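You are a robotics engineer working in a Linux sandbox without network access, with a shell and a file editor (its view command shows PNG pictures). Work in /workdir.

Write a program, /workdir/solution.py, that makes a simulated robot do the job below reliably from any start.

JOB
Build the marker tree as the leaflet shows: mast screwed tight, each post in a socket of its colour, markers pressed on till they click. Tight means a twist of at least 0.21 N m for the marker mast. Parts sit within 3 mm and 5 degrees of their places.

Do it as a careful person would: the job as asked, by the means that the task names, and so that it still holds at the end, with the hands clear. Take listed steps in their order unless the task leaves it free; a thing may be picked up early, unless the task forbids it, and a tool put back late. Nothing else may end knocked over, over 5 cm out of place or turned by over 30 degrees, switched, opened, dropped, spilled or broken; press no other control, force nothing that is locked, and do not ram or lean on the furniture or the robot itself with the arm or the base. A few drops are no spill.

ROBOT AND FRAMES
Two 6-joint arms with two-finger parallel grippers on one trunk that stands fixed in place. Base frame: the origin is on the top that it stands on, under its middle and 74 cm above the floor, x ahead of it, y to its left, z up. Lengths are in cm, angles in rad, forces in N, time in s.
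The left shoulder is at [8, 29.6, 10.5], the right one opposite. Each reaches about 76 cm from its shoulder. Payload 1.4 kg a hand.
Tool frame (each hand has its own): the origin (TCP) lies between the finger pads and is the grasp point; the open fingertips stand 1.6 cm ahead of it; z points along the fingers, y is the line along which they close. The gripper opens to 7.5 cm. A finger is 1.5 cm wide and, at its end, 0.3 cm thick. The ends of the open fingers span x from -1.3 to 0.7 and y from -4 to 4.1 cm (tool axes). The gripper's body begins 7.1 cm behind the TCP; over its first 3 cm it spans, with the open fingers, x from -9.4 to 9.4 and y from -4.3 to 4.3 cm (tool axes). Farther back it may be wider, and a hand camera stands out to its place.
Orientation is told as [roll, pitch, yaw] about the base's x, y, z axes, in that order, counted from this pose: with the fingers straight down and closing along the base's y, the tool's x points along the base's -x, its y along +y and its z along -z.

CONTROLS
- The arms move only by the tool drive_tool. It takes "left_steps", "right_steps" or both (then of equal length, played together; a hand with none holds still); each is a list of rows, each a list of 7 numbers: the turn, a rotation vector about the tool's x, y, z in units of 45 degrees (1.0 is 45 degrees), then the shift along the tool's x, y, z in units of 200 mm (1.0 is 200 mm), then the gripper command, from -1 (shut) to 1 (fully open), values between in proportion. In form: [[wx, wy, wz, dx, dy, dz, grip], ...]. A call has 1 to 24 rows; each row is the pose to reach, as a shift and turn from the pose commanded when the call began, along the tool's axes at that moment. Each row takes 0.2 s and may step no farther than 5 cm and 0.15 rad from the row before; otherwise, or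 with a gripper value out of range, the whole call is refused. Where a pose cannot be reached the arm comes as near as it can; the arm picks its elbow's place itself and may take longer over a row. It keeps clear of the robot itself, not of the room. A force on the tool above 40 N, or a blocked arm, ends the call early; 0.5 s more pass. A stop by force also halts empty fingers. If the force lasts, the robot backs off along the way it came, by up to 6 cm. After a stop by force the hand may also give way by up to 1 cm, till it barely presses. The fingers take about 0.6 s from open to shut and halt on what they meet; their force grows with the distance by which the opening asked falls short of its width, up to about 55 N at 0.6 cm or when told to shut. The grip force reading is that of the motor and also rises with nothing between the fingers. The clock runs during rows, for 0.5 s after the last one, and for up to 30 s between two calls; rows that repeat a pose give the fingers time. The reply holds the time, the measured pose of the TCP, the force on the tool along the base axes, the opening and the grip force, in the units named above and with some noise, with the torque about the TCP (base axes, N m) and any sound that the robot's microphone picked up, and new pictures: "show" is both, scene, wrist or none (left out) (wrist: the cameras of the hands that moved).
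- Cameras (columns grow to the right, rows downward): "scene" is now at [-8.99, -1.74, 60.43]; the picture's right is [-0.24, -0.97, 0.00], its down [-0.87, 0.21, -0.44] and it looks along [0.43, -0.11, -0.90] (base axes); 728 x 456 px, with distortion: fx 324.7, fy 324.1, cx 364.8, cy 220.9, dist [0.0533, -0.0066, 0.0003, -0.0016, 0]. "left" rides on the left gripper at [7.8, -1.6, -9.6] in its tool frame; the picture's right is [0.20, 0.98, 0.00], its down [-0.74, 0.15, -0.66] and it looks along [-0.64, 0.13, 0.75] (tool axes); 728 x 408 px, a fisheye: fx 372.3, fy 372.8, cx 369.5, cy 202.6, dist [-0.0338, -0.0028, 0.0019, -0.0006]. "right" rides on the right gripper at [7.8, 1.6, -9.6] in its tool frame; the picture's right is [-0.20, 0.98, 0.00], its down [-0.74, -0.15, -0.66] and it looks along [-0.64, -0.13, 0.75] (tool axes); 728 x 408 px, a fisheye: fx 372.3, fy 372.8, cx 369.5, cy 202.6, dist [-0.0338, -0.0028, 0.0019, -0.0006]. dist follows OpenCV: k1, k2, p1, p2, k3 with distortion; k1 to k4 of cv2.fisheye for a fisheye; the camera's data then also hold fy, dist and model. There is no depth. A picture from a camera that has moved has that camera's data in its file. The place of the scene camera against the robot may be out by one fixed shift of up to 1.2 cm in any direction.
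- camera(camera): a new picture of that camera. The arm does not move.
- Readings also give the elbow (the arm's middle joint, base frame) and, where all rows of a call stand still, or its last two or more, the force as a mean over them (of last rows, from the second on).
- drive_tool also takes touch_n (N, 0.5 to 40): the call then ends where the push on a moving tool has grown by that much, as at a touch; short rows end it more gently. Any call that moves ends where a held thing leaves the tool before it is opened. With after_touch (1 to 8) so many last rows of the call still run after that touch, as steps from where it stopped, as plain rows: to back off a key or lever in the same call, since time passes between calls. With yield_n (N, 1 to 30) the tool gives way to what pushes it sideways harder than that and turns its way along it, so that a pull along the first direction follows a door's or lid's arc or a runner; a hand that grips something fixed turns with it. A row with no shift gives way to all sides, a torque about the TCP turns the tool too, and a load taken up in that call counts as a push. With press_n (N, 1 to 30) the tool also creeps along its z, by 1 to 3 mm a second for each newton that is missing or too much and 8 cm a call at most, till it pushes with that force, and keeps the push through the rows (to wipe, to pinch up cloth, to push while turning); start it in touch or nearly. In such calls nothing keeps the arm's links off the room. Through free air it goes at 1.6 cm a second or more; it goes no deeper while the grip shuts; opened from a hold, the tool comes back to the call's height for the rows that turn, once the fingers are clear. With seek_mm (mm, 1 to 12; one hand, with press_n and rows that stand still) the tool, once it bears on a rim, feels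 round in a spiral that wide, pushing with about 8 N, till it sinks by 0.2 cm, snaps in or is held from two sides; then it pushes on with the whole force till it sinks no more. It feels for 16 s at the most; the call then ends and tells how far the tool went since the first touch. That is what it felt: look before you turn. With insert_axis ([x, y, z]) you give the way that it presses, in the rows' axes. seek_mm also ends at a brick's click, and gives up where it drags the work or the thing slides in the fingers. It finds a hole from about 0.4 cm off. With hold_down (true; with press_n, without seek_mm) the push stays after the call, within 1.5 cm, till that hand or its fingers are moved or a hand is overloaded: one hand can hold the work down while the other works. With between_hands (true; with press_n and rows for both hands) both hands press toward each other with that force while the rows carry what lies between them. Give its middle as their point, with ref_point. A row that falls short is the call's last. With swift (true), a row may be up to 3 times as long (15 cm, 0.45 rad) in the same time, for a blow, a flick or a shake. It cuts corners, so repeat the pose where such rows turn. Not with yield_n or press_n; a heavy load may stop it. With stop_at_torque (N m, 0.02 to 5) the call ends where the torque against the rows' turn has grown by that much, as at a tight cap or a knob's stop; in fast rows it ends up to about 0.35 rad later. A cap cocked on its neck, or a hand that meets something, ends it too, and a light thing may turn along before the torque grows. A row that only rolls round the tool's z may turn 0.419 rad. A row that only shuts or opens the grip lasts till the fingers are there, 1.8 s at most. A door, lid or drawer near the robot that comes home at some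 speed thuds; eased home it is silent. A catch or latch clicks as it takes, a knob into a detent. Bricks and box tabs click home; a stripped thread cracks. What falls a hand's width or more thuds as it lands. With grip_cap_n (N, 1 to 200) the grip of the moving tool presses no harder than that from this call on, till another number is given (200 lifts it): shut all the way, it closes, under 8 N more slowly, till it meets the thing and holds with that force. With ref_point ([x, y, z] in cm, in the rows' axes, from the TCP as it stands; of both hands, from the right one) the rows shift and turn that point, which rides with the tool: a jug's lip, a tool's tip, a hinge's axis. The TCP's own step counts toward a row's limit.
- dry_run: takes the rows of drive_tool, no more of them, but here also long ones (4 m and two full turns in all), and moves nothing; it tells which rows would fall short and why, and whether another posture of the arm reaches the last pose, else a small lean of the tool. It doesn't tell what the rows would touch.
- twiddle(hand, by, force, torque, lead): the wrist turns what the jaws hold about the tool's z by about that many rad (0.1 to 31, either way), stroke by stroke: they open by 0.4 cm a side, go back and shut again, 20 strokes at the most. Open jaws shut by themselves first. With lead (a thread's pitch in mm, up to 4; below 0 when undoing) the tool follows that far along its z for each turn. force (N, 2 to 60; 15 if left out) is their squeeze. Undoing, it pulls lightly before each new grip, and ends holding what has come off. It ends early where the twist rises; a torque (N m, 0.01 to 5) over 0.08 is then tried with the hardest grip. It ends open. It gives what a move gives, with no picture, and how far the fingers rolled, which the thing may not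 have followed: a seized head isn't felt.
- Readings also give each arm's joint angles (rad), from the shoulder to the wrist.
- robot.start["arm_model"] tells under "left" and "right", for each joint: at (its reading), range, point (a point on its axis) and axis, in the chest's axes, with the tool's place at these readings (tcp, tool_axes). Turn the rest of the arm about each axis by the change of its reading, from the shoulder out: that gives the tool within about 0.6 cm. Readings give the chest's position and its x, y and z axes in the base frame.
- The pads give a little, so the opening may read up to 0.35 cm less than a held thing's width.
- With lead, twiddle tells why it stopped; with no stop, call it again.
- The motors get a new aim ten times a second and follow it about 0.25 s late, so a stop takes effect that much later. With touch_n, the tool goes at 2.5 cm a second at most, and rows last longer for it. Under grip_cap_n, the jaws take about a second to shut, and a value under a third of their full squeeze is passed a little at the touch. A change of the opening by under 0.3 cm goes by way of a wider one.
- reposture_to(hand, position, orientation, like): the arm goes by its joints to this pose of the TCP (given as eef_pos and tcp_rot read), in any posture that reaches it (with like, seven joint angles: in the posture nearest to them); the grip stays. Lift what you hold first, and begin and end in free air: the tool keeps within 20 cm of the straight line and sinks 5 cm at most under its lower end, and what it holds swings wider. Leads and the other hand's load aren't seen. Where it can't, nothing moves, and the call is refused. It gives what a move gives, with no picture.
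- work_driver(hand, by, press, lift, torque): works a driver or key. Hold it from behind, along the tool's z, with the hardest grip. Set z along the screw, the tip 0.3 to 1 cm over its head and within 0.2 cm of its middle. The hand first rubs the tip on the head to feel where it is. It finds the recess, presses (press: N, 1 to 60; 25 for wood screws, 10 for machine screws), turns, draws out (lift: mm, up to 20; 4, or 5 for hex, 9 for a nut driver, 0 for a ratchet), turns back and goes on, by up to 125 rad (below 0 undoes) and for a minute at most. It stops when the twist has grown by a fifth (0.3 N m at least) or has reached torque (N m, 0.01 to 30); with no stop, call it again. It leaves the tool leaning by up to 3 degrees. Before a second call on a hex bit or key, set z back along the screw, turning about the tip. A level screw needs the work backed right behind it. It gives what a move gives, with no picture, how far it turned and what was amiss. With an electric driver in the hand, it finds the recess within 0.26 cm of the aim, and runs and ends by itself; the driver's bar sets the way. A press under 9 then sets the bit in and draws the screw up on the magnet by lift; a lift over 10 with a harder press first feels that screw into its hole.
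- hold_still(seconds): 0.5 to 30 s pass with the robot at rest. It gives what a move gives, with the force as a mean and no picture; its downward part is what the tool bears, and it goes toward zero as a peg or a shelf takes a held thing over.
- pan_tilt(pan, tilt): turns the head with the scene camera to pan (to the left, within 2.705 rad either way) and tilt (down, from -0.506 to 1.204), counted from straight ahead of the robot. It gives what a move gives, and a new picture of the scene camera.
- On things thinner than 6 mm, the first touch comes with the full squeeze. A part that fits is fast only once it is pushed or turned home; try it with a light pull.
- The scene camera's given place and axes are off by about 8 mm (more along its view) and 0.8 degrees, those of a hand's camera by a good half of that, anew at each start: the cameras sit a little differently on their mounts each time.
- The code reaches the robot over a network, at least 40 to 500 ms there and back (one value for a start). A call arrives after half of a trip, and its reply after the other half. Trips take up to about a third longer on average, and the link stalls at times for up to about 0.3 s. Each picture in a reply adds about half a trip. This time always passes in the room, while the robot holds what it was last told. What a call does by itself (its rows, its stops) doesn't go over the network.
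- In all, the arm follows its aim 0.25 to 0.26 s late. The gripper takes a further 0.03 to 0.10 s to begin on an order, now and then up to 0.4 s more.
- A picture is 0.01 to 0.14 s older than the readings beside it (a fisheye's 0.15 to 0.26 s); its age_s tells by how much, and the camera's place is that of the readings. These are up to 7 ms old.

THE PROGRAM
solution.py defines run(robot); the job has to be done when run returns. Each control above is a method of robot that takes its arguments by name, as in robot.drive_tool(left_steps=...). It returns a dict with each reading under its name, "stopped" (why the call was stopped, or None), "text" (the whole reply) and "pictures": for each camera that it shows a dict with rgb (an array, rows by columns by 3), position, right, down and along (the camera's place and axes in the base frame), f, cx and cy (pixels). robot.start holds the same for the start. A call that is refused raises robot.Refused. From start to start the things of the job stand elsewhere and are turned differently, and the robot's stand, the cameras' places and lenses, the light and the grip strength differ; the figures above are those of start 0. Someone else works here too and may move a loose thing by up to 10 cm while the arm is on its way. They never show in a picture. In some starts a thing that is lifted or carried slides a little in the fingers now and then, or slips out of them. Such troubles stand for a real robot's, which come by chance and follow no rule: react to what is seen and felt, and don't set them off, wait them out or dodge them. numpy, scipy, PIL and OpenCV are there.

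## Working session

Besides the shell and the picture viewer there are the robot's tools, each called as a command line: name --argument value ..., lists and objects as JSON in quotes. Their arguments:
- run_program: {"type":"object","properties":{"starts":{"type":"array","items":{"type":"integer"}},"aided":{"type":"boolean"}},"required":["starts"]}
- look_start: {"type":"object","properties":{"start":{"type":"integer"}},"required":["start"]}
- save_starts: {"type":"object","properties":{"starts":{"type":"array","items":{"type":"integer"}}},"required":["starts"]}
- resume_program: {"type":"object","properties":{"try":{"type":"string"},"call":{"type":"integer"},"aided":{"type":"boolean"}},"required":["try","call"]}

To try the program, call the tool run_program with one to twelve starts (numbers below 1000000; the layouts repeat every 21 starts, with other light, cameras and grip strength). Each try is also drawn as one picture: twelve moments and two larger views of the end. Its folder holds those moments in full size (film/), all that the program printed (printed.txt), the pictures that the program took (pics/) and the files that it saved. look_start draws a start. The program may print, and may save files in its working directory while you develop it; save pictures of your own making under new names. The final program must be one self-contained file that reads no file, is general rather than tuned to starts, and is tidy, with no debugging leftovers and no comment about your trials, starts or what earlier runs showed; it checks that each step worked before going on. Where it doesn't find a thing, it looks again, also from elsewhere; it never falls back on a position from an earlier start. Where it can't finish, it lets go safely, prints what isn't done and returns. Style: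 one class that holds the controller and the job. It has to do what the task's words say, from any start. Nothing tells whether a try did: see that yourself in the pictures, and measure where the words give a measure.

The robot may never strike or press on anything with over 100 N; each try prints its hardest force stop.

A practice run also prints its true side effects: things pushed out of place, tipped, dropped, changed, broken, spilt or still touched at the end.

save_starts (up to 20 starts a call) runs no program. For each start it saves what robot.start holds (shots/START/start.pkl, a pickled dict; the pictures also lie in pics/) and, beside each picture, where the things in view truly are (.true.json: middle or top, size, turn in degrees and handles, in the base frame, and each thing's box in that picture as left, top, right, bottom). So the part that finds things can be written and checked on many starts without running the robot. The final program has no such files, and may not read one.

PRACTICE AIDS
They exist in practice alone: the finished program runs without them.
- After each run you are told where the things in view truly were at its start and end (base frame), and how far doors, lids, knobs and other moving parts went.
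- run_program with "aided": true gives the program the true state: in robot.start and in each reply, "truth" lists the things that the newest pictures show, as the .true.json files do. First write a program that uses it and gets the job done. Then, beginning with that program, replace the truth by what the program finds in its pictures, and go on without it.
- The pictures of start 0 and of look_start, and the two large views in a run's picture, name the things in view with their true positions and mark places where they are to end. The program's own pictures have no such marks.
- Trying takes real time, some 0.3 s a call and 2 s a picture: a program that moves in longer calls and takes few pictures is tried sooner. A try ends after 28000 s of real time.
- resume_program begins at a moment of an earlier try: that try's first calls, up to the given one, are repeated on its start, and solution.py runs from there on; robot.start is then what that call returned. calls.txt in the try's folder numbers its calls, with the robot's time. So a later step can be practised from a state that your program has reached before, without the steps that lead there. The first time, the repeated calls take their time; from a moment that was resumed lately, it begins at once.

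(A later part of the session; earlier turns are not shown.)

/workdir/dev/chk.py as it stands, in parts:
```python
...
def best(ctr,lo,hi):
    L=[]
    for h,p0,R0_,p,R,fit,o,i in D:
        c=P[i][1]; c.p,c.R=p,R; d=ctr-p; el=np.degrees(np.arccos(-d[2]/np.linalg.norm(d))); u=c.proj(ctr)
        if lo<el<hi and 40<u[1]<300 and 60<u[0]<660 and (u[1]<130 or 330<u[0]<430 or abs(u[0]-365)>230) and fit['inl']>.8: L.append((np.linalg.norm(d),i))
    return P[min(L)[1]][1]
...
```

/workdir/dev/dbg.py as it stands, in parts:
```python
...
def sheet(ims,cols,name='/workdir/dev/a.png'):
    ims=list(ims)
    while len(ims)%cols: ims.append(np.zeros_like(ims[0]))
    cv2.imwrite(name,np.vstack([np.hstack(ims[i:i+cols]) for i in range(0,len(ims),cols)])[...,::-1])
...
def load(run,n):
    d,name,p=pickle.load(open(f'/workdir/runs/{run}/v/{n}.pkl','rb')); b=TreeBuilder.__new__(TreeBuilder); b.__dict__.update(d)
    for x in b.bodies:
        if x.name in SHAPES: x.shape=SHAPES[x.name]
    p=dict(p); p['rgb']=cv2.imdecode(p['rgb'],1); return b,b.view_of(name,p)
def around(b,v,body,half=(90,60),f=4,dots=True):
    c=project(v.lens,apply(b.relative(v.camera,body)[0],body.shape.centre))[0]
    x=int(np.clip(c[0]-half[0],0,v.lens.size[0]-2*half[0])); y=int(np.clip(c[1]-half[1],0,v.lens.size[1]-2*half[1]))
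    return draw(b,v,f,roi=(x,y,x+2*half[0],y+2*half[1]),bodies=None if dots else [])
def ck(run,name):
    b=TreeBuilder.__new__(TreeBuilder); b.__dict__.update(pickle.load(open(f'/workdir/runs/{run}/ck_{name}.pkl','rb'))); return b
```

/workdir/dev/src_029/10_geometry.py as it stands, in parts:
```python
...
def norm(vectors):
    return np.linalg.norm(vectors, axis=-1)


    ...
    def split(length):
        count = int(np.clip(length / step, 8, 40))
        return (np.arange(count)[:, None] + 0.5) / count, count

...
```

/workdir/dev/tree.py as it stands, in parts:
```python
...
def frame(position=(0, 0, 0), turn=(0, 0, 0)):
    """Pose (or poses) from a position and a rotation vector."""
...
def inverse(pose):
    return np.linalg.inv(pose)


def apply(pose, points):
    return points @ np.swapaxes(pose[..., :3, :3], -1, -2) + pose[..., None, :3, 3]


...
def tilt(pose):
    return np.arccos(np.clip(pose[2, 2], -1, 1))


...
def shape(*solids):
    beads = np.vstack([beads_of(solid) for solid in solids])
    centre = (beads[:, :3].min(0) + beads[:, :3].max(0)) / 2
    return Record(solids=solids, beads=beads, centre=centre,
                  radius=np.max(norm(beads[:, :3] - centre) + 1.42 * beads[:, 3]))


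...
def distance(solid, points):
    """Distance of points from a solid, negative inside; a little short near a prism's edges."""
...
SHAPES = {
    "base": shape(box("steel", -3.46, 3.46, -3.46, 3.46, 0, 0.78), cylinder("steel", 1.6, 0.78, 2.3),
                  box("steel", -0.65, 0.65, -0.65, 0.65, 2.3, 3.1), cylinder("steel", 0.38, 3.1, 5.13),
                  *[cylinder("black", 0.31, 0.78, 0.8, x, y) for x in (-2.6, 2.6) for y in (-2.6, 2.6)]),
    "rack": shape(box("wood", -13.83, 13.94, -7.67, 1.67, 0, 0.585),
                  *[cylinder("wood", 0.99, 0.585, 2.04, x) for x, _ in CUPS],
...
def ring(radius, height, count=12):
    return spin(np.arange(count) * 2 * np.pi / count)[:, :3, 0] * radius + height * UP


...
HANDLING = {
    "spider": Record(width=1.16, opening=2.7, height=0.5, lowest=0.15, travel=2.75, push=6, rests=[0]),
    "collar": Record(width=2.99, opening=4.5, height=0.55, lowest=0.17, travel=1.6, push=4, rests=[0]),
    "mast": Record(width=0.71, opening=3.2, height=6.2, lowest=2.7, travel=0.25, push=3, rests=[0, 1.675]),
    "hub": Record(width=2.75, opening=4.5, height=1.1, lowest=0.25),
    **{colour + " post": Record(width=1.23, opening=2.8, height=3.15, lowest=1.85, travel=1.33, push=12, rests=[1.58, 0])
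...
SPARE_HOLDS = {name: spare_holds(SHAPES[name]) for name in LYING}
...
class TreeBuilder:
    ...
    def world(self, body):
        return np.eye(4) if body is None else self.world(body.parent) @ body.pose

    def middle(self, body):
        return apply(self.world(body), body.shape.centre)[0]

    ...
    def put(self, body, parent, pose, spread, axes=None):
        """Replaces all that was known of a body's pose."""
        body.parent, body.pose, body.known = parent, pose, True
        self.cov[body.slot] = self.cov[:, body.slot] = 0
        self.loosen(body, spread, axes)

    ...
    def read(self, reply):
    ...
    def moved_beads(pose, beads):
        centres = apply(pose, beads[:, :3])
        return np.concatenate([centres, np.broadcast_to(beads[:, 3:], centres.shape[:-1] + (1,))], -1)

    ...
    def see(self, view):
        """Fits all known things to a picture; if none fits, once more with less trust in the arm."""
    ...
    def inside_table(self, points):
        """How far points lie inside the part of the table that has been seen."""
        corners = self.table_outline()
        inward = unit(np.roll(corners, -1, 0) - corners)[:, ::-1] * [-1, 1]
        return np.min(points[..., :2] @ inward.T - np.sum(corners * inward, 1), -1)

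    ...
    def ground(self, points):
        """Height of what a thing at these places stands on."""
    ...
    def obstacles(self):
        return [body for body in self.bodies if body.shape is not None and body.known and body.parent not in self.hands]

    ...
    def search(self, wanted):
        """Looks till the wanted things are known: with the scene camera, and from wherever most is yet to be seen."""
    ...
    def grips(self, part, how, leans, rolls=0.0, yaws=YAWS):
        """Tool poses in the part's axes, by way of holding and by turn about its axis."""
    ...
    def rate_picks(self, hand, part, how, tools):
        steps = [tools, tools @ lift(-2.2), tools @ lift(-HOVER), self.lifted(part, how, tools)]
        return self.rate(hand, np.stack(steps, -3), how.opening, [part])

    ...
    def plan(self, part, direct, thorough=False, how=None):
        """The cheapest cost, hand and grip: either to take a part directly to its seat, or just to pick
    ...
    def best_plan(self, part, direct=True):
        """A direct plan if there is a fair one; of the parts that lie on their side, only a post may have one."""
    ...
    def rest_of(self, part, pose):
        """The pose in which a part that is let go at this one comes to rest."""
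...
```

```bash
cd /workdir/dev; cat > t40.py <<'E'
import re,glob,json,numpy as np
for d in sorted(glob.glob('/workdir/runs/02[4-9]_*')+glob.glob('/workdir/runs/03*')):
    try: L=open(d+'/trace.txt').read().split('\n')
    except: continue
    pos={}
    for i,l in enumerate(L):
        m=re.search(r'found (\S+) \[(.*?)\]',l)
        if m:
            p=np.array(m[2].split(),float)
            near=[x for x in L[max(0,i-3):i+4] if "isn't where it was" in x]
            if m[1] in pos and 2<np.linalg.norm(p-pos[m[1]])<13 and not m[1] in('base','rack','leaf','bloc'): print(d.split('/')[-1],l.split(']')[0],m[1],pos[m[1]][:2].round(1),'->',p[:2].round(1),round(np.linalg.norm(p-pos[m[1]]),1),'*'*bool(near))
            pos[m[1]]=p
for n in range(21):
    T=json.load(open(f'/workdir/shots/{n}/pics/000_scene.true.json'))['things']; r={}
    for t in T:
        c=np.array(t['centre'][:2]); r.setdefault(t['name'].split()[-1] if 'marker' not in t['name'].split()[-1] else t['name'],[]).append(min(np.linalg.norm(c-[6,30]),np.linalg.norm(c-[6,-30])))
    print(n,{k:(int(min(v)),int(max(v))) if len(v)>1 else int(v[0]) for k,v in r.items() if k not in('post','leaflet')})
E
python t40.py; cat t23.py; grep -n WRIST_TO src/10_geometry.py | head -1
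```

```text
025_start2 [45 135s sm25 [ 27.4 -27.9] -> [ 20.  -23.2] 8.8 
025_start2 [555 1530s sm28 [ 28.8 -35.2] -> [ 25.4 -45.1] 10.5 
026_start0 [47 114s spid [30.6 -9.9] -> [26.4 -1. ] 9.9 *
026_start1 [61 166s spid [31.5 14.4] -> [30.9 10.6] 3.8 
026_start3 [386 1060s sm29 [15.4  7.6] -> [24.5 10.2] 9.6 *
026_start6 [427 1069s sm28 [ 18.6 -17. ] -> [ 17.3 -25.9] 9.0 *
026_start8 [54 149s spid [29.5 29.7] -> [23.9 31.6] 5.9 *
027_start15 [33 95s spid [31.5 38.3] -> [30.6 43.8] 5.6 *
027_start17 [64 160s coll [26.3  8.7] -> [24.8 16.7] 8.1 
027_start19 [33 82s sm27 [ 23.6 -29.2] -> [ 15.3 -28.9] 8.3 *
027_start19 [116 269s mast [  7.4 -11.5] -> [ 17.4 -14.4] 10.6 
027_start28 [54 148s spid [26.9 14.2] -> [25.5  8.1] 6.3 *
027_start5 [337 948s sm30 [ 13.6 -29.4] -> [ 23.6 -26.8] 10.4 
030_start43 [411 1072s sm31 [ 36.2 -30.9] -> [ 35.6 -38.9] 8.0 *
030_start51 [412 960s sm30 [ 39.8 -47.8] -> [ 40.  -56.4] 8.7 *
030_start57 [105 256s coll [49.5 24.3] -> [44.2 21.6] 6.0 *
031_start63 [97 262s coll [13.  17.7] -> [19.4 18.2] 6.4 *
031_start72 [346 828s sm30 [ 36.4 -30.3] -> [ 33.1 -38.4] 8.7 *
031_start74 [405 1008s sm29 [ 70.2 -33.8] -> [ 76.1 -41.1] 9.4 
031_start79 [34 93s coll [ 10.  -18.9] -> [ 11.5 -24.1] 5.4 *
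031_start81 [96 235s coll [34.9  3.6] -> [40.3 -3.5] 8.9 *
0 {'spider': 32, 'collar': 14, 'mast': 27, 'small marker': (21, 56), 'large marker': 30}
1 {'spider': 31, 'collar': 24, 'mast': 36, 'small marker': (11, 34), 'large marker': 43}
2 {'spider': 28, 'collar': 23, 'mast': 32, 'small marker': (22, 63), 'large marker': 22}
3 {'spider': 37, 'collar': 49, 'mast': 24, 'small marker': (15, 27), 'large marker': 45}
4 {'spider': 24, 'collar': 15, 'mast': 12, 'small marker': (15, 38), 'large marker': 20}
5 {'spider': 23, 'collar': 19, 'mast': 39, 'small marker': (7, 45), 'large marker': 38}
6 {'spider': 40, 'collar': 10, 'mast': 13, 'small marker': (16, 46), 'large marker': 24}
7 {'spider': 26, 'collar': 41, 'mast': 26, 'small marker': (15, 39), 'large marker': 21}
8 {'spider': 23, 'collar': 17, 'mast': 23, 'small marker': (15, 38), 'large marker': 31}
9 {'spider': 34, 'collar': 10, 'mast': 23, 'small marker': (17, 38), 'large marker': 25}
10 {'spider': 19, 'collar': 31, 'mast': 23, 'small marker': (12, 43), 'large marker': 16}
11 {'spider': 20, 'collar': 30, 'mast': 16, 'small marker': (35, 63), 'large marker': 16}
12 {'spider': 28, 'collar': 37, 'mast': 28, 'small marker': (11, 36), 'large marker': 20}
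13 {'spider': 28, 'collar': 15, 'mast': 19, 'small marker': (15, 65), 'large marker': 18}
14 {'spider': 26, 'collar': 9, 'mast': 34, 'small marker': (31, 60), 'large marker': 18}
15 {'spider': 26, 'collar': 43, 'mast': 57, 'small marker': (12, 30), 'large marker': 54}
16 {'spider': 32, 'collar': 11, 'mast': 30, 'small marker': (20, 38), 'large marker': 19}
17 {'spider': 17, 'collar': 29, 'mast': 42, 'small marker': (16, 40), 'large marker': 28}
18 {'spider': 24, 'collar': 38, 'mast': 18, 'small marker': (8, 44), 'large marker': 14}
19 {'spider': 33, 'collar': 31, 'mast': 18, 'small marker': (17, 33), 'large marker': 16}
20 {'spider': 25, 'collar': 36, 'mast': 60, 'small marker': (11, 33), 'large marker': 47}
# replay the survey pictures of old runs through the new finder
from dbg import *
import glob,json
from multiprocessing import Pool
def truth(s):
    T={}
    for cam in ('scene','left','right'):
        for t in json.load(open(f'/workdir/shots/{s}/pics/000_{cam}.true.json'))['things']: T[t['name'],tuple(t['centre'])]=t
    return list(T.values())
def replay(run,upto=16,log=None):
    s=int(run.split('start')[1]); R=Record(start=pickle.load(open(f'/workdir/shots/{s}/start.pkl','rb'))); b=TreeBuilder(R)
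    N=min(upto,len(glob.glob(f'../runs/{run}/v/*.pkl')))
    for n in range(1,N+1):
        d,name,p=pickle.load(open(f'/workdir/runs/{run}/v/{n}.pkl','rb')); p=dict(p); p['rgb']=cv2.imdecode(p['rgb'],1); rep={}
        if any(getattr(h,'held',None) is not None or h.width<7 for h in d['hands']): break
        for h in d['hands']:
            T=links(h.side,h.q)[-1]
            rep.update({h.name+'_eef_pos':T[:3,3],h.name+'_tcp_rot':Rotation.from_matrix((T@DOWN)[:3,:3]).as_euler('xyz'),h.name+'_gripper_width':h.width,h.name+'_force':np.zeros(3),h.name+'_torque':np.zeros(3)})
        b.read(rep); v=b.view_of(name,p)
        if n<=3:
            if name!='scene': b.see(v)
        else: b.look_over(v)
        if log is not None: log.append((n,name[0],[v.scores.get(f.number) for f in b.feet]))
    return b,v,s
def job(run):
    log=[]; b,v,s=replay(run,log=log); T=truth(s); out=[]; E=[]
    for p in b.parts:
        if not p.known: out.append(p.name+'?'); continue
        C=[np.array(t['centre']) for t in T if t['name'].endswith(p.name)]
        if C:
            e=min((c-b.middle(p) for c in C),key=lambda e:norm(e[:2]))[:2]
            if norm(e)>1.2 and p not in b.posts+b.small: out.append(f'{p.name} {e}')
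            elif norm(e)<1.2 and p is not b.spider: E.append(e)
    sc=' '.join(f'{c}{int(x*99)}' for n,c,X in log for x in X if x is not None)
    return f'{run} err {np.mean(E,0)} sd {np.std(E,0)} {out} feet {[(f.pose[:3,3]-h.home[:3,3]).round(2).tolist() for f,h in zip(b.feet,b.hands)]} {sc}'
if __name__=='__main__':
    np.set_printoptions(precision=2)
    runs=[r.split('/')[-1] for a in sys.argv[1:] for r in sorted(glob.glob(f'../runs/{a}*'))]
    for r in Pool(2).imap(job,runs): print(r,flush=True)
92:WRIST_TO_TCP = np.array([4.4, 0, 16.63])
```

```bash
cd /workdir/dev; cat > t41.py <<'E'
# offline: parts displaced at random; which can't be grasped?
from dbg import *
import glob
from multiprocessing import Pool
RUNS={int(r.split('start')[1])%21:r.split('/')[-1] for r in sorted(glob.glob('../runs/030_*')+glob.glob('../runs/031_*'))}
def case(n,seed):
    b=ck(RUNS[n],'survey')
    for x in b.bodies:
        if x.name in SHAPES: x.shape=SHAPES[x.name]
    rng=np.random.default_rng(seed*100+n); b.random=np.random.default_rng(1); b.barred=[]
    part=[b.spider,b.collar,b.collar,b.mast,*b.markers][rng.integers(11)]
    for e in b.parts[:b.parts.index(part)]: b.put(e,e.home,e.seat,np.zeros(6))
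    start=b.world(part)
    for _ in range(50):
        a=rng.uniform(0,2*np.pi); pose=frame(rng.uniform(4,10)*np.array([np.cos(a),np.sin(a),0]))@start
        pose=b.rest_of(part,pose); B=b.moved_beads(pose,part.shape.beads)
        gap=min((distance(s,apply(inverse(b.world(o)),B[:,:3]))-B[:,3]).min() for o in b.obstacles() if o is not part for s in (o.shape.solids[1:] if o in (b.rack,b.block,*b.feet) else o.shape.solids))
        g=b.ground(pose[:3,3]+ring(1.3,0))
        if gap>0.8 and g.min()==g.max() and b.inside_table(pose[:3,3])>3: break
    else: return None,None
    b.put(part,None,pose,np.zeros(6)); b.confirm=lambda *a,**k:None
    return b,part
def job(a):
    b,part=case(*a)
    if b is None: return None
    t=time.process_time()
    try: c=b.best_plan(part).cost
    except RuntimeError: c=np.inf
    p=b.middle(part)
    return a,part.name,p[:2].round(1),round(min(norm((p-h.home[:3,3])[:2]) for h in b.hands),1),c,time.process_time()-t
if __name__=='__main__':
    R=[r for r in Pool(2).imap(job,[(n,s) for n in range(21) for s in range(int(sys.argv[1]))]) if r]
    pickle.dump(R,open('moved.pkl','wb'))
    print(len(R),'inf',sum(not np.isfinite(r[4]) for r in R),'>15',sum(r[4]>15 for r in R))
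    for r in sorted(R,key=lambda r:(r[1],r[3])):
        if r[4]>15: print(*r[:4],f'{r[4]:.0f}')
E
OMP_NUM_THREADS=1 timeout 570 python t41.py 40
```

```text
840 inf 33 >15 45
(6, 38) collar [11.3 26. ] 6.6 inf
(6, 20) collar [12.3 33.5] 7.2 inf
(16, 12) collar [  1.7 -23.9] 7.4 inf
(16, 11) collar [  3.9 -22.8] 7.5 inf
(9, 4) collar [13.8 30.3] 7.8 inf
(16, 1) collar [  5.2 -22.2] 7.8 inf
(16, 5) collar [  7.6 -22.3] 7.9 inf
(13, 2) collar [  7.2 -20.7] 9.3 inf
(0, 27) collar [ 8.6 21. ] 9.4 inf
(16, 21) collar [ 12.3 -22.5] 9.8 inf
(6, 30) collar [13.6 36.6] 10.1 26
(8, 25) collar [ 6.5 19.5] 10.5 inf
(2, 23) collar [-8.3 -3.3] 30.2 25
(7, 13) collar [45.4 28.3] 39.5 inf
(4, 30) mast [ 9.3 37. ] 7.8 inf
(18, 20) mast [ 6.8 20. ] 10.1 inf
(5, 29) small marker [  5.8 -36.4] 6.4 inf
(16, 9) small marker [ 10.1 -35.9] 7.1 inf
(20, 12) small marker [  3.4 -23.1] 7.3 inf
(5, 26) small marker [ 10.4 -36.1] 7.6 inf
(10, 19) small marker [ 6.2 22.4] 7.6 inf
(18, 14) small marker [  8.1 -22. ] 8.3 inf
(4, 0) small marker [  9.7 -22.3] 8.6 inf
(15, 28) small marker [ 6.4 21.2] 8.8 inf
(20, 27) small marker [  7.2 -21. ] 9.1 inf
(3, 9) small marker [  4.4 -20.6] 9.6 inf
(16, 23) small marker [ 12.2 -22.7] 9.6 inf
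(17, 5) small marker [ 35.4 -17.9] 31.8 inf
(11, 6) small marker [ 35.5 -17.1] 32.2 26
(17, 18) small marker [ 37.2 -50.9] 37.5 21
(17, 39) small marker [ 48.1 -39.5] 43.1 28
(17, 19) small marker [ 48.  -39.9] 43.2 26
(17, 8) small marker [ 44.4 -54.4] 45.5 21
(11, 9) small marker [ 48. -12.] 45.7 inf
(13, 13) small marker [ 51.  -17.5] 46.7 16
(17, 33) small marker [ 48.8 -51.5] 47.9 22
(17, 6) small marker [ 48.1 -54.9] 48.9 21
(0, 0) small marker [ 51.6 -10. ] 49.8 17
(11, 20) small marker [ 69.8 -25.7] 64.0 inf
(14, 6) small marker [ 72.1 -33.2] 66.2 inf
(14, 38) small marker [ 72.9 -31.2] 66.9 inf
(11, 16) small marker [ 73.8 -42.6] 69.0 22
(11, 31) small marker [ 77.3 -33.5] 71.4 inf
(13, 25) small marker [ 78.3 -33.2] 72.3 inf
(13, 0) small marker [ 76.6 -47. ] 72.6 inf
```

```bash
cd /workdir/dev; grep -n "coll" ../runs/026_start9/trace.txt | grep -v plan | cut -c1-170 | sed -n 1,30p; echo; awk -F'[][ ]' '$2>=30 && $2<=38' ../runs/031_start79/trace.txt | cut -c1-170;  awk -F'[][ ]' '$2>=86 && $2<=96' ../runs/031_start79/trace.txt | cut -c1-170
```

```text
11:[5 10s]   found coll [16.43 26.23 -0.  ] 1.00 tilt 0
18:[6 16s]   pic 5 scene base:99 rack:99 spid:96 mast:99 coll:99 rp19:97 bp20:99 yp21:99 lm18:99 sm25:99 sm26:99 sm27:99 sm29:99
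19:[7 18s]   pic 6 scene base:99 rack:99 spid:96 mast:99 coll:99 rp19:92 bp20:98 yp21:99 rp22:99 lm18:99 sm25:99 sm26:99 sm27:99 sm28:99 sm29:99
22:[10 24s]   pic 7 left fing:94 base:63 rack:99 spid:98 coll:94 rp19:98 bp20:98 yp21:95 rp22:96 bp23:93 yp24:97 lm18:94 sm25:99 sm27:99 sm28:99 sm29:99
34:[27 80s]   pic 12 right fing:94 base:77 rack:99 spid:94 coll:98 rp19:88 bp20:92 lm18:99 sm25:46 sm26:85 sm27:47 sm28:40 sm29:79
36:[29 84s]   pic 13 right fing:93 base:69 rack:81 spid:93 mast:82 coll:99 rp19:96 bp20:95 sm29:85
41:[32 93s] clear_away coll
66:[35 102s]       pic 15 right fing:95 spid:91 coll:92 lm18:82
69:[38 108s]       pic 16 right fing:89 spid:89 coll:98
72:[42 116s]     pic 17 right spid:85 fing:87 coll:98 lm18:94
96:[55 148s] mount coll
99:[55 148s]   pick coll .
100:[55 148s]     grasp left coll . [0.22 0.13 1.8 ]
103:[59 160s]       pic 22 left fing:95 coll:0 lm18:85
104:[59 160s]       RAISE the collar isn't where it was
106:[59 160s] mount coll
107:[59 160s]   search (coll)
162:[131 409s]     RAISE not found: collar
164:[131 409s] mount coll
165:[131 409s]   search (coll)
220:[198 638s]     RAISE not found: collar
222:[198 638s] mount coll
223:[198 638s]   search (coll)
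279:[275 907s]     RAISE not found: collar
281:[275 907s] mount coll
282:[275 907s]   search (coll)
337:[346 1152s]     RAISE not found: collar
339:[346 1152s] mount coll
340:[346 1152s]   search (coll)
395:[415 1387s]     RAISE not found: collar

[30 84s]   pic 14 right fing:93 base:68 foot:91 foot:87 spid:95 mast:92 coll:92 lm20:99
[30 84s]   search ()
[30 84s] CHECKPOINT survey call 30
[30 84s] clear_away coll
[30 84s]   plan coll relay   3.3 right z [-0.21 -0.36 -0.91] x [-0.46 -0.78  0.42] cpu 0.1
[30 84s]   plan coll relay   19.8 left z [-0.6  -0.34 -0.72] x [ 0.63  0.36 -0.69] cpu 0.1
[30 84s]   plan coll relay   3.3 right z [-0.21 -0.36 -0.91] x [-0.46 -0.78  0.42] cpu 0.1
[30 84s]   pick coll .
[30 84s]     grasp righ coll . [ 0.22 -0.13  1.8 ]
[31 86s]       travel righ [1.16 0.1  2.14 1.28 1.46 0.08]
[34 93s]       pic 15 right fing:95 base:66 rack:86 foot:90 coll:2 rp21:98 sm27:78 sm28:72
[34 93s]       found coll [ 11.48 -24.06   0.  ] 0.87 tilt 0
[34 93s]       RAISE the collar isn't where it was
[34 93s] recover
[34 93s] clear_away coll
[34 93s]   plan coll relay   inf  cpu 0.1
[34 93s]   plan coll relay   inf  cpu 0.1
[34 93s] clear_away mast
[34 93s] clear_away rp21
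[34 93s] clear_away rp24
[34 93s] clear_away yp23
[34 93s] clear_away yp26
[34 93s] clear_away bp22
[34 93s] clear_away bp25
[34 93s] clear_away sm28
[34 93s]   plan sm28 relay   0.8 right z [ 0.2   0.04 -0.98] x [-0.96 -0.21 -0.21] cpu 0.1
[34 93s]   plan sm28 relay   1.4 right z [ 0. -0. -1.] x [-0.84  0.54 -0.  ] cpu 0.2
[34 93s]   plan sm28 relay   0.8 right z [ 0.2   0.04 -0.98] x [-0.96 -0.21 -0.21] cpu 0.1
[34 93s]   pick sm28 .
[34 93s]     grasp righ sm28 . [0.19 0.33 1.9 ]
[35 96s]       travel righ [ 0.38 -0.13  2.17  0.84  1.57  0.15]
[37 99s]       pic 16 right fing:93 base:80 rack:89 spid:94 rp21:73 sm27:99 sm28:99
[38 102s]       slide  miss [-0.01  0.04  0.17] F [-0.6  1.   0.8] w 3.39 
[86 223s]     pic 29 right fing:95 rack:58 foot:81 spid:99 rp21:99 bp22:99 sm28:87 sm30:99 sm31:99
[86 223s]     travel left [1.33 0.03 1.69 0.99 1.31 1.56]
[89 233s]     RAISE the collar isn't where it should be
[89 233s] recover
[89 233s] mount coll
[89 233s]   search (coll)
[89 233s]     travel left [-1.2  -0.14  1.64  1.39  1.57 -0.  ]
[91 242s]     travel righ [-1.2  -0.14  1.64  1.39  1.57 -0.  ]
[94 250s]     pic 31 scene base:93 rack:99 foot:85 foot:91 spid:94 mast:99 rp21:94 bp22:97 yp23:98 lm20:99 sm27:99 sm28:99 sm29:99 sm32:99
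[94 250s]     found coll [ 11.72 -24.74  -0.  ] 1.00 tilt 0
[94 250s]   plan coll relay   inf  cpu 0.1
[94 250s]   plan coll direct   inf  cpu 0.1
[94 250s]   plan coll relay thorough  inf  cpu 2.3
[94 250s]   plan coll direct thorough  inf  cpu 2.3
[94 250s]   confirm coll
[94 250s]     travel righ [ 0.61 -0.76  2.23  1.11  1.51  0.99]
[96 261s]     pic 32 right fing:96 base:45 rack:91 foot:99 spid:95 coll:94 rp21:99 bp22:94 yp23:96 rp24:93 bp25:98 yp26:92 sm27:92 sm29:99 sm30:99
[96 261s]   RAISE no way to grasp the collar
[96 261s] recover
[96 261s] mount coll
[96 261s]   plan coll relay   inf  cpu 0.1
[96 261s]   plan coll direct   inf  cpu 0.1
[96 261s]   plan coll relay thorough  inf  cpu 2.2
[96 261s]   plan coll direct thorough  inf  cpu 2.3
[96 261s]   confirm coll
[96 261s]     travel righ [ 0.93 -0.36  2.14  1.1   1.07  0.61]
```

```bash
cd /workdir/dev; rm -f a.png; cat > t42.py <<'E'
from dbg import *
ims=[]
for run,n in (('031_start79',15),('031_start79',32),('031_start79',33),('031_start79',31)):
    b,v=load(run,n); b.see(v); h=110 if v.lens.fisheye else 55
    ims.append(cv2.resize(around(b,v,b.hands[1].foot,(h,h*2//3),int(np.ceil(360/h)),False),(720,480),interpolation=cv2.INTER_AREA))
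sheet(ims,2)
E
OMP_NUM_THREADS=1 python t42.py
```

```text
(no output)
```

View /workdir/dev/a.png

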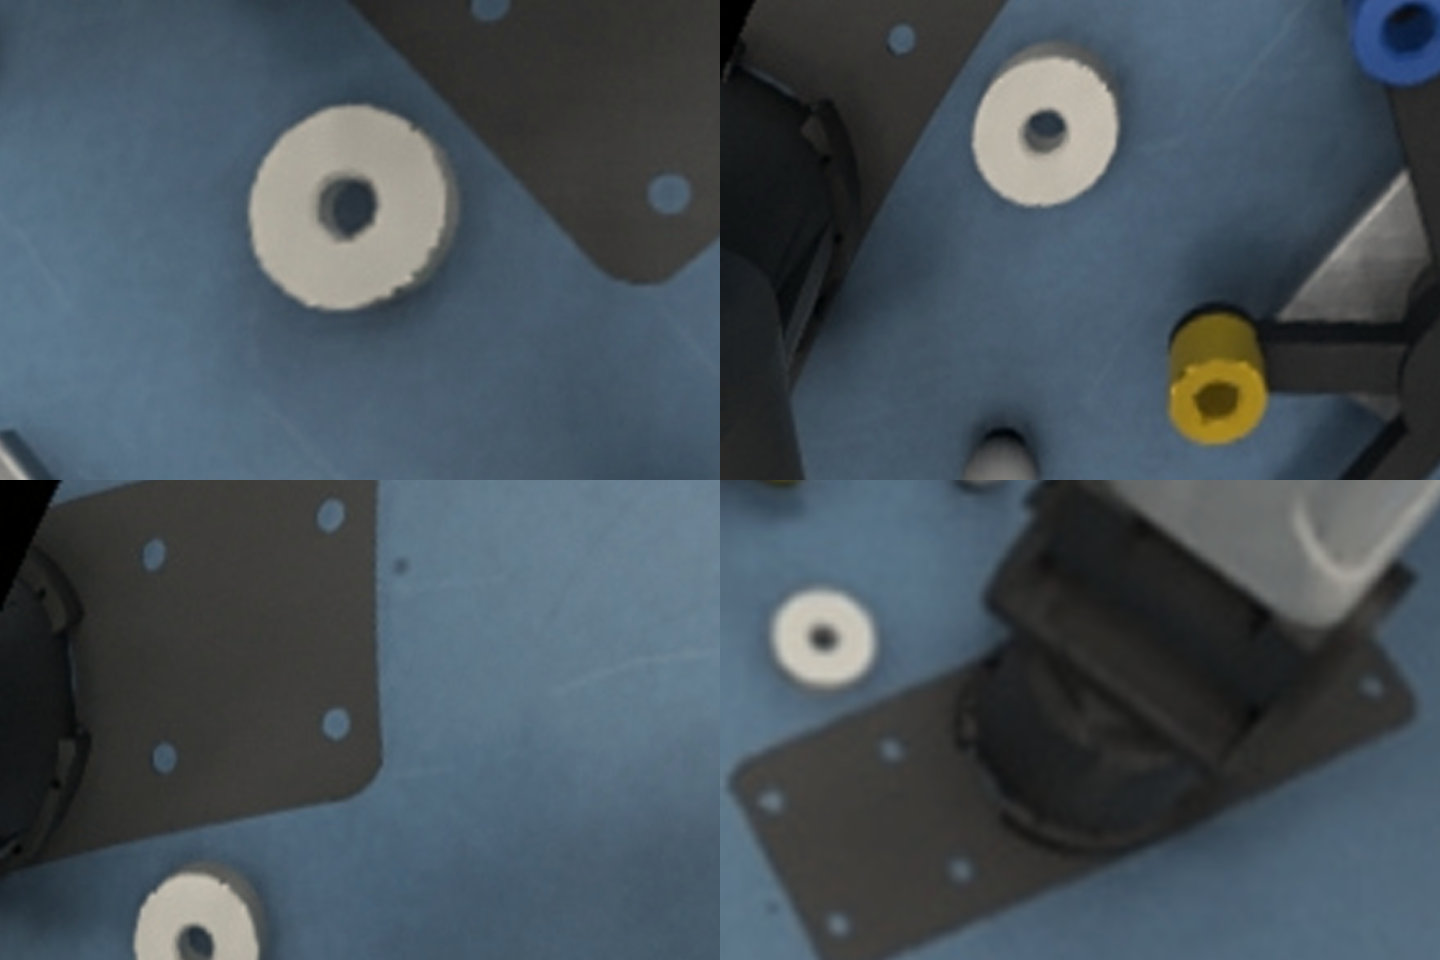

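```bash
cd /workdir/dev; cat > t43.py <<'E'
from t41 import *
R=[r for r in pickle.load(open('moved.pkl','rb')) if r[4]>15]
def job2(r):
    b,part=case(*r[0]); out=[]
    if part in b.markers:
        h0=HANDLING[part.name]
        for extra,low,rl in ((1.5,.25,.25),(0.8,.1,.5),(0.6,0.05,.7)):
            how=Record(width=h0.width,opening=h0.width+extra,height=h0.height,lowest=low)
            n=150; leans=b.random.uniform(-1.15,1.15,n); rolls=b.random.uniform(-rl,rl,n)
            G=b.grips(part,how,leans,rolls,np.linspace(-np.pi,np.pi,73)[1:]); best=(np.inf,)
            for hand in b.hands:
                c=b.rate_picks(hand,part,how,b.world(part)@G); i=np.unravel_index(c.argmin(),c.shape)
                if c[i]<best[0]: best=(c[i],hand.name[0],np.degrees(leans[i[0]]),np.degrees(rolls[i[0]]),np.isfinite(c).sum())
            out.append(' '.join(f'{x:.0f}' if not isinstance(x,str) else x for x in best))
    elif part is b.mast:
        out=[f'{b.plan(part,False,True,how).cost:.0f}' for how in SPARE_HOLDS['mast'][5:]]
    else: return None
    return f'{r[0]} {r[1]} {r[2]} {r[3]} t{np.degrees(tilt(b.world(part))):.0f} {r[4]:.0f} | '+' | '.join(out)
if __name__=='__main__':
    for x in Pool(2).imap(job2,sorted(R,key=lambda r:(r[1],r[3]))):
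        if x: print(x,flush=True)
E
OMP_NUM_THREADS=1 timeout 570 python t43.py
```

```text
(4, 30) mast [ 9.3 37. ] 7.8 t0 inf | inf | inf | inf | inf | inf
(18, 20) mast [ 6.8 20. ] 10.1 t0 inf | inf | inf | 7 | 2 | 2
(5, 29) small marker [  5.8 -36.4] 6.4 t0 inf | inf | inf | inf
(16, 9) small marker [ 10.1 -35.9] 7.1 t0 inf | inf | inf | inf
(20, 12) small marker [  3.4 -23.1] 7.3 t0 inf | 33 r -38 13 1 | inf | inf
(5, 26) small marker [ 10.4 -36.1] 7.6 t0 inf | inf | inf | inf
(10, 19) small marker [ 6.2 22.4] 7.6 t0 inf | inf | inf | inf
(18, 14) small marker [  8.1 -22. ] 8.3 t0 inf | inf | inf | inf
(4, 0) small marker [  9.7 -22.3] 8.6 t0 inf | inf | inf | inf
(15, 28) small marker [ 6.4 21.2] 8.8 t0 inf | inf | inf | inf
(20, 27) small marker [  7.2 -21. ] 9.1 t0 inf | inf | inf | inf
(3, 9) small marker [  4.4 -20.6] 9.6 t0 inf | inf | inf | inf
(16, 23) small marker [ 12.2 -22.7] 9.6 t0 inf | inf | inf | inf
(17, 5) small marker [ 35.4 -17.9] 31.8 t0 inf | inf | 3 l -31 -28 13 | 2 l -5 -37 62
(11, 6) small marker [ 35.5 -17.1] 32.2 t0 26 | 16 r -14 -12 9 | 2 r 2 -19 42 | 2 l -5 -37 56
(17, 18) small marker [ 37.2 -50.9] 37.5 t153 21 | inf | inf | inf
(17, 39) small marker [ 48.1 -39.5] 43.1 t153 28 | inf | inf | inf
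(17, 19) small marker [ 48.  -39.9] 43.2 t153 26 | inf | inf | inf
(17, 8) small marker [ 44.4 -54.4] 45.5 t153 21 | inf | inf | inf
(11, 9) small marker [ 48. -12.] 45.7 t0 inf | inf | inf | inf
(13, 13) small marker [ 51.  -17.5] 46.7 t0 16 | 14 r 26 9 27 | 14 r 28 18 24 | 16 r 25 22 49
(17, 33) small marker [ 48.8 -51.5] 47.9 t153 22 | inf | inf | inf
(17, 6) small marker [ 48.1 -54.9] 48.9 t153 21 | inf | inf | inf
(0, 0) small marker [ 51.6 -10. ] 49.8 t0 17 | 16 r 41 -10 55 | 14 r 41 -10 45 | 13 r 39 -20 96
(11, 20) small marker [ 69.8 -25.7] 64.0 t0 inf | inf | inf | 27 r -29 34 2
(14, 6) small marker [ 72.1 -33.2] 66.2 t0 inf | inf | inf | 24 r 34 40 3
(14, 38) small marker [ 72.9 -31.2] 66.9 t0 inf | inf | inf | inf
(11, 16) small marker [ 73.8 -42.6] 69.0 t0 22 | inf | 3 r -31 -28 9 | 2 r -28 -29 88
(11, 31) small marker [ 77.3 -33.5] 71.4 t0 inf | inf | inf | 5 r -29 34 3
(13, 25) small marker [ 78.3 -33.2] 72.3 t0 inf | inf | inf | 5 r -29 34 13
(13, 0) small marker [ 76.6 -47. ] 72.6 t0 inf | inf | inf | 5 r -29 34 29
```

```bash
cd /workdir/dev; grep -n "^def shape" -B22 -A32 src/10_geometry.py; sed -n 1,30p src/10_geometry.py; cat ed.py
```

```text
173-    return prism(material, (x0, x1, y0, y1, low), (x0, x1, y0, y1, high), pose)
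174-
175-
176-def chain(start, end, count):
177-    """A row of beads, each given as x, y, z, radius."""
178-    return np.linspace(start, end, count)
179-
180-
181-def beads_of(solid):
182-    """Spheres that roughly make up a solid."""
183-    if solid.kind == "ball":
184-        return np.r_[solid.centre, solid.radius][None]
185-    if solid.kind == "cylinder":
186-        reach = max(solid.half - solid.radius, 0) * UP
187-        count = 1 + int(np.ceil(2 * reach[2] / max(solid.radius, 0.6)))
188-        return chain(np.r_[solid.centre - reach, solid.radius], np.r_[solid.centre + reach, solid.radius], count)
189-    corners = np.stack([solid.low, solid.high])
190-    start, end = corners[:, [0, 3]].mean((0, 1)), corners[:, [1, 2]].mean((0, 1))
191-    radius = norm(solid.high[3] - solid.low[0]) / 2
192-    return chain(np.r_[start, radius], np.r_[end, radius], 2 + int(norm(end - start) / 1.5))
193-
194-
195:def shape(*solids):
196-    beads = np.vstack([beads_of(solid) for solid in solids])
197-    centre = (beads[:, :3].min(0) + beads[:, :3].max(0)) / 2
198-    return Record(solids=solids, beads=beads, centre=centre,
199-                  radius=np.max(norm(beads[:, :3] - centre) + 1.42 * beads[:, 3]))
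200-
201-
202-def underside(form, poses):
203-    """Height of a shape's lowest point at a pose (or poses)."""
204-    lows = []
205-    for solid in form.solids:
206-        if solid.kind == "prism":
207-            lows.append(apply(poses, np.vstack([solid.low, solid.high]))[..., 2].min(-1))
208-            continue
209-        steep = np.minimum(abs(poses[..., 2, 2]), 1)
210-        down = solid.radius if solid.kind == "ball" else solid.half * steep + solid.radius * np.sqrt(1 - steep ** 2)
211-        lows.append(poses[..., 2, :3] @ solid.centre + poses[..., 2, 3] - down)
212-    return np.min(lows, 0)
213-
214-
215-def distance(solid, points):
216-    """Distance of points from a solid, negative inside; a little short near a prism's edges."""
217-    if solid.kind == "prism":
218-        return (points @ solid.normals.T - solid.offsets).max(-1)
219-    points = points - solid.centre
220-    if solid.kind == "ball":
221-        return norm(points) - solid.radius
222-    out, high = norm(points[..., :2]) - solid.radius, abs(points[..., 2]) - solid.half
223-    return np.hypot(np.maximum(out, 0), np.maximum(high, 0)) + np.minimum(np.maximum(out, high), 0)
224-
225-
226-def first_hit(solid, eye, rays):
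227-    """How far each unit ray from eye goes before it meets a solid."""
"""Builds the marker tree with two arms, their hand cameras and the scene camera.

Lengths are in cm, angles in rad, forces in N, and poses are 4x4 matrices. One Kalman filter holds
the errors of both arms, the mounts of the cameras and the poses of all parts, and is fed by fitting
the parts' outlines to the pictures. Grasps and paths are planned against that estimate.
"""
from contextlib import suppress
from types import SimpleNamespace as Record

import cv2
import numpy as np
from scipy.linalg import block_diag
from scipy.spatial.distance import cdist
from scipy.spatial.transform import Rotation

AHEAD, LEFT, UP = np.eye(3)
DOWN = np.diag([-1.0, 1.0, -1.0, 1.0])


# ---------------------------------------------------------------- poses

def frame(position=(0, 0, 0), turn=(0, 0, 0)):
    """Pose (or poses) from a position and a rotation vector."""
    position, turn = np.broadcast_arrays(np.asarray(position, float), np.asarray(turn, float))
    pose = np.zeros(position.shape[:-1] + (4, 4))
    rotation = Rotation.from_rotvec(turn.reshape(-1, 3).copy()).as_matrix()
    pose[..., :3, :3] = rotation.reshape(pose.shape[:-2] + (3, 3))
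    pose[..., :3, 3] = position
    pose[..., 3, 3] = 1
    return pose
def sub(path,a,b):
    path='/workdir/dev/'+path; s=open(path).read(); assert s.count(a)==1,(path,s.count(a),a); open(path,'w').write(s.replace(a,b))
def between(path,start,end,new):
    path='/workdir/dev/'+path; s=open(path).read(); i=s.index(start); j=s.index(end,i+1) if end else len(s); open(path,'w').write(s[:i]+new+s[j:])
```

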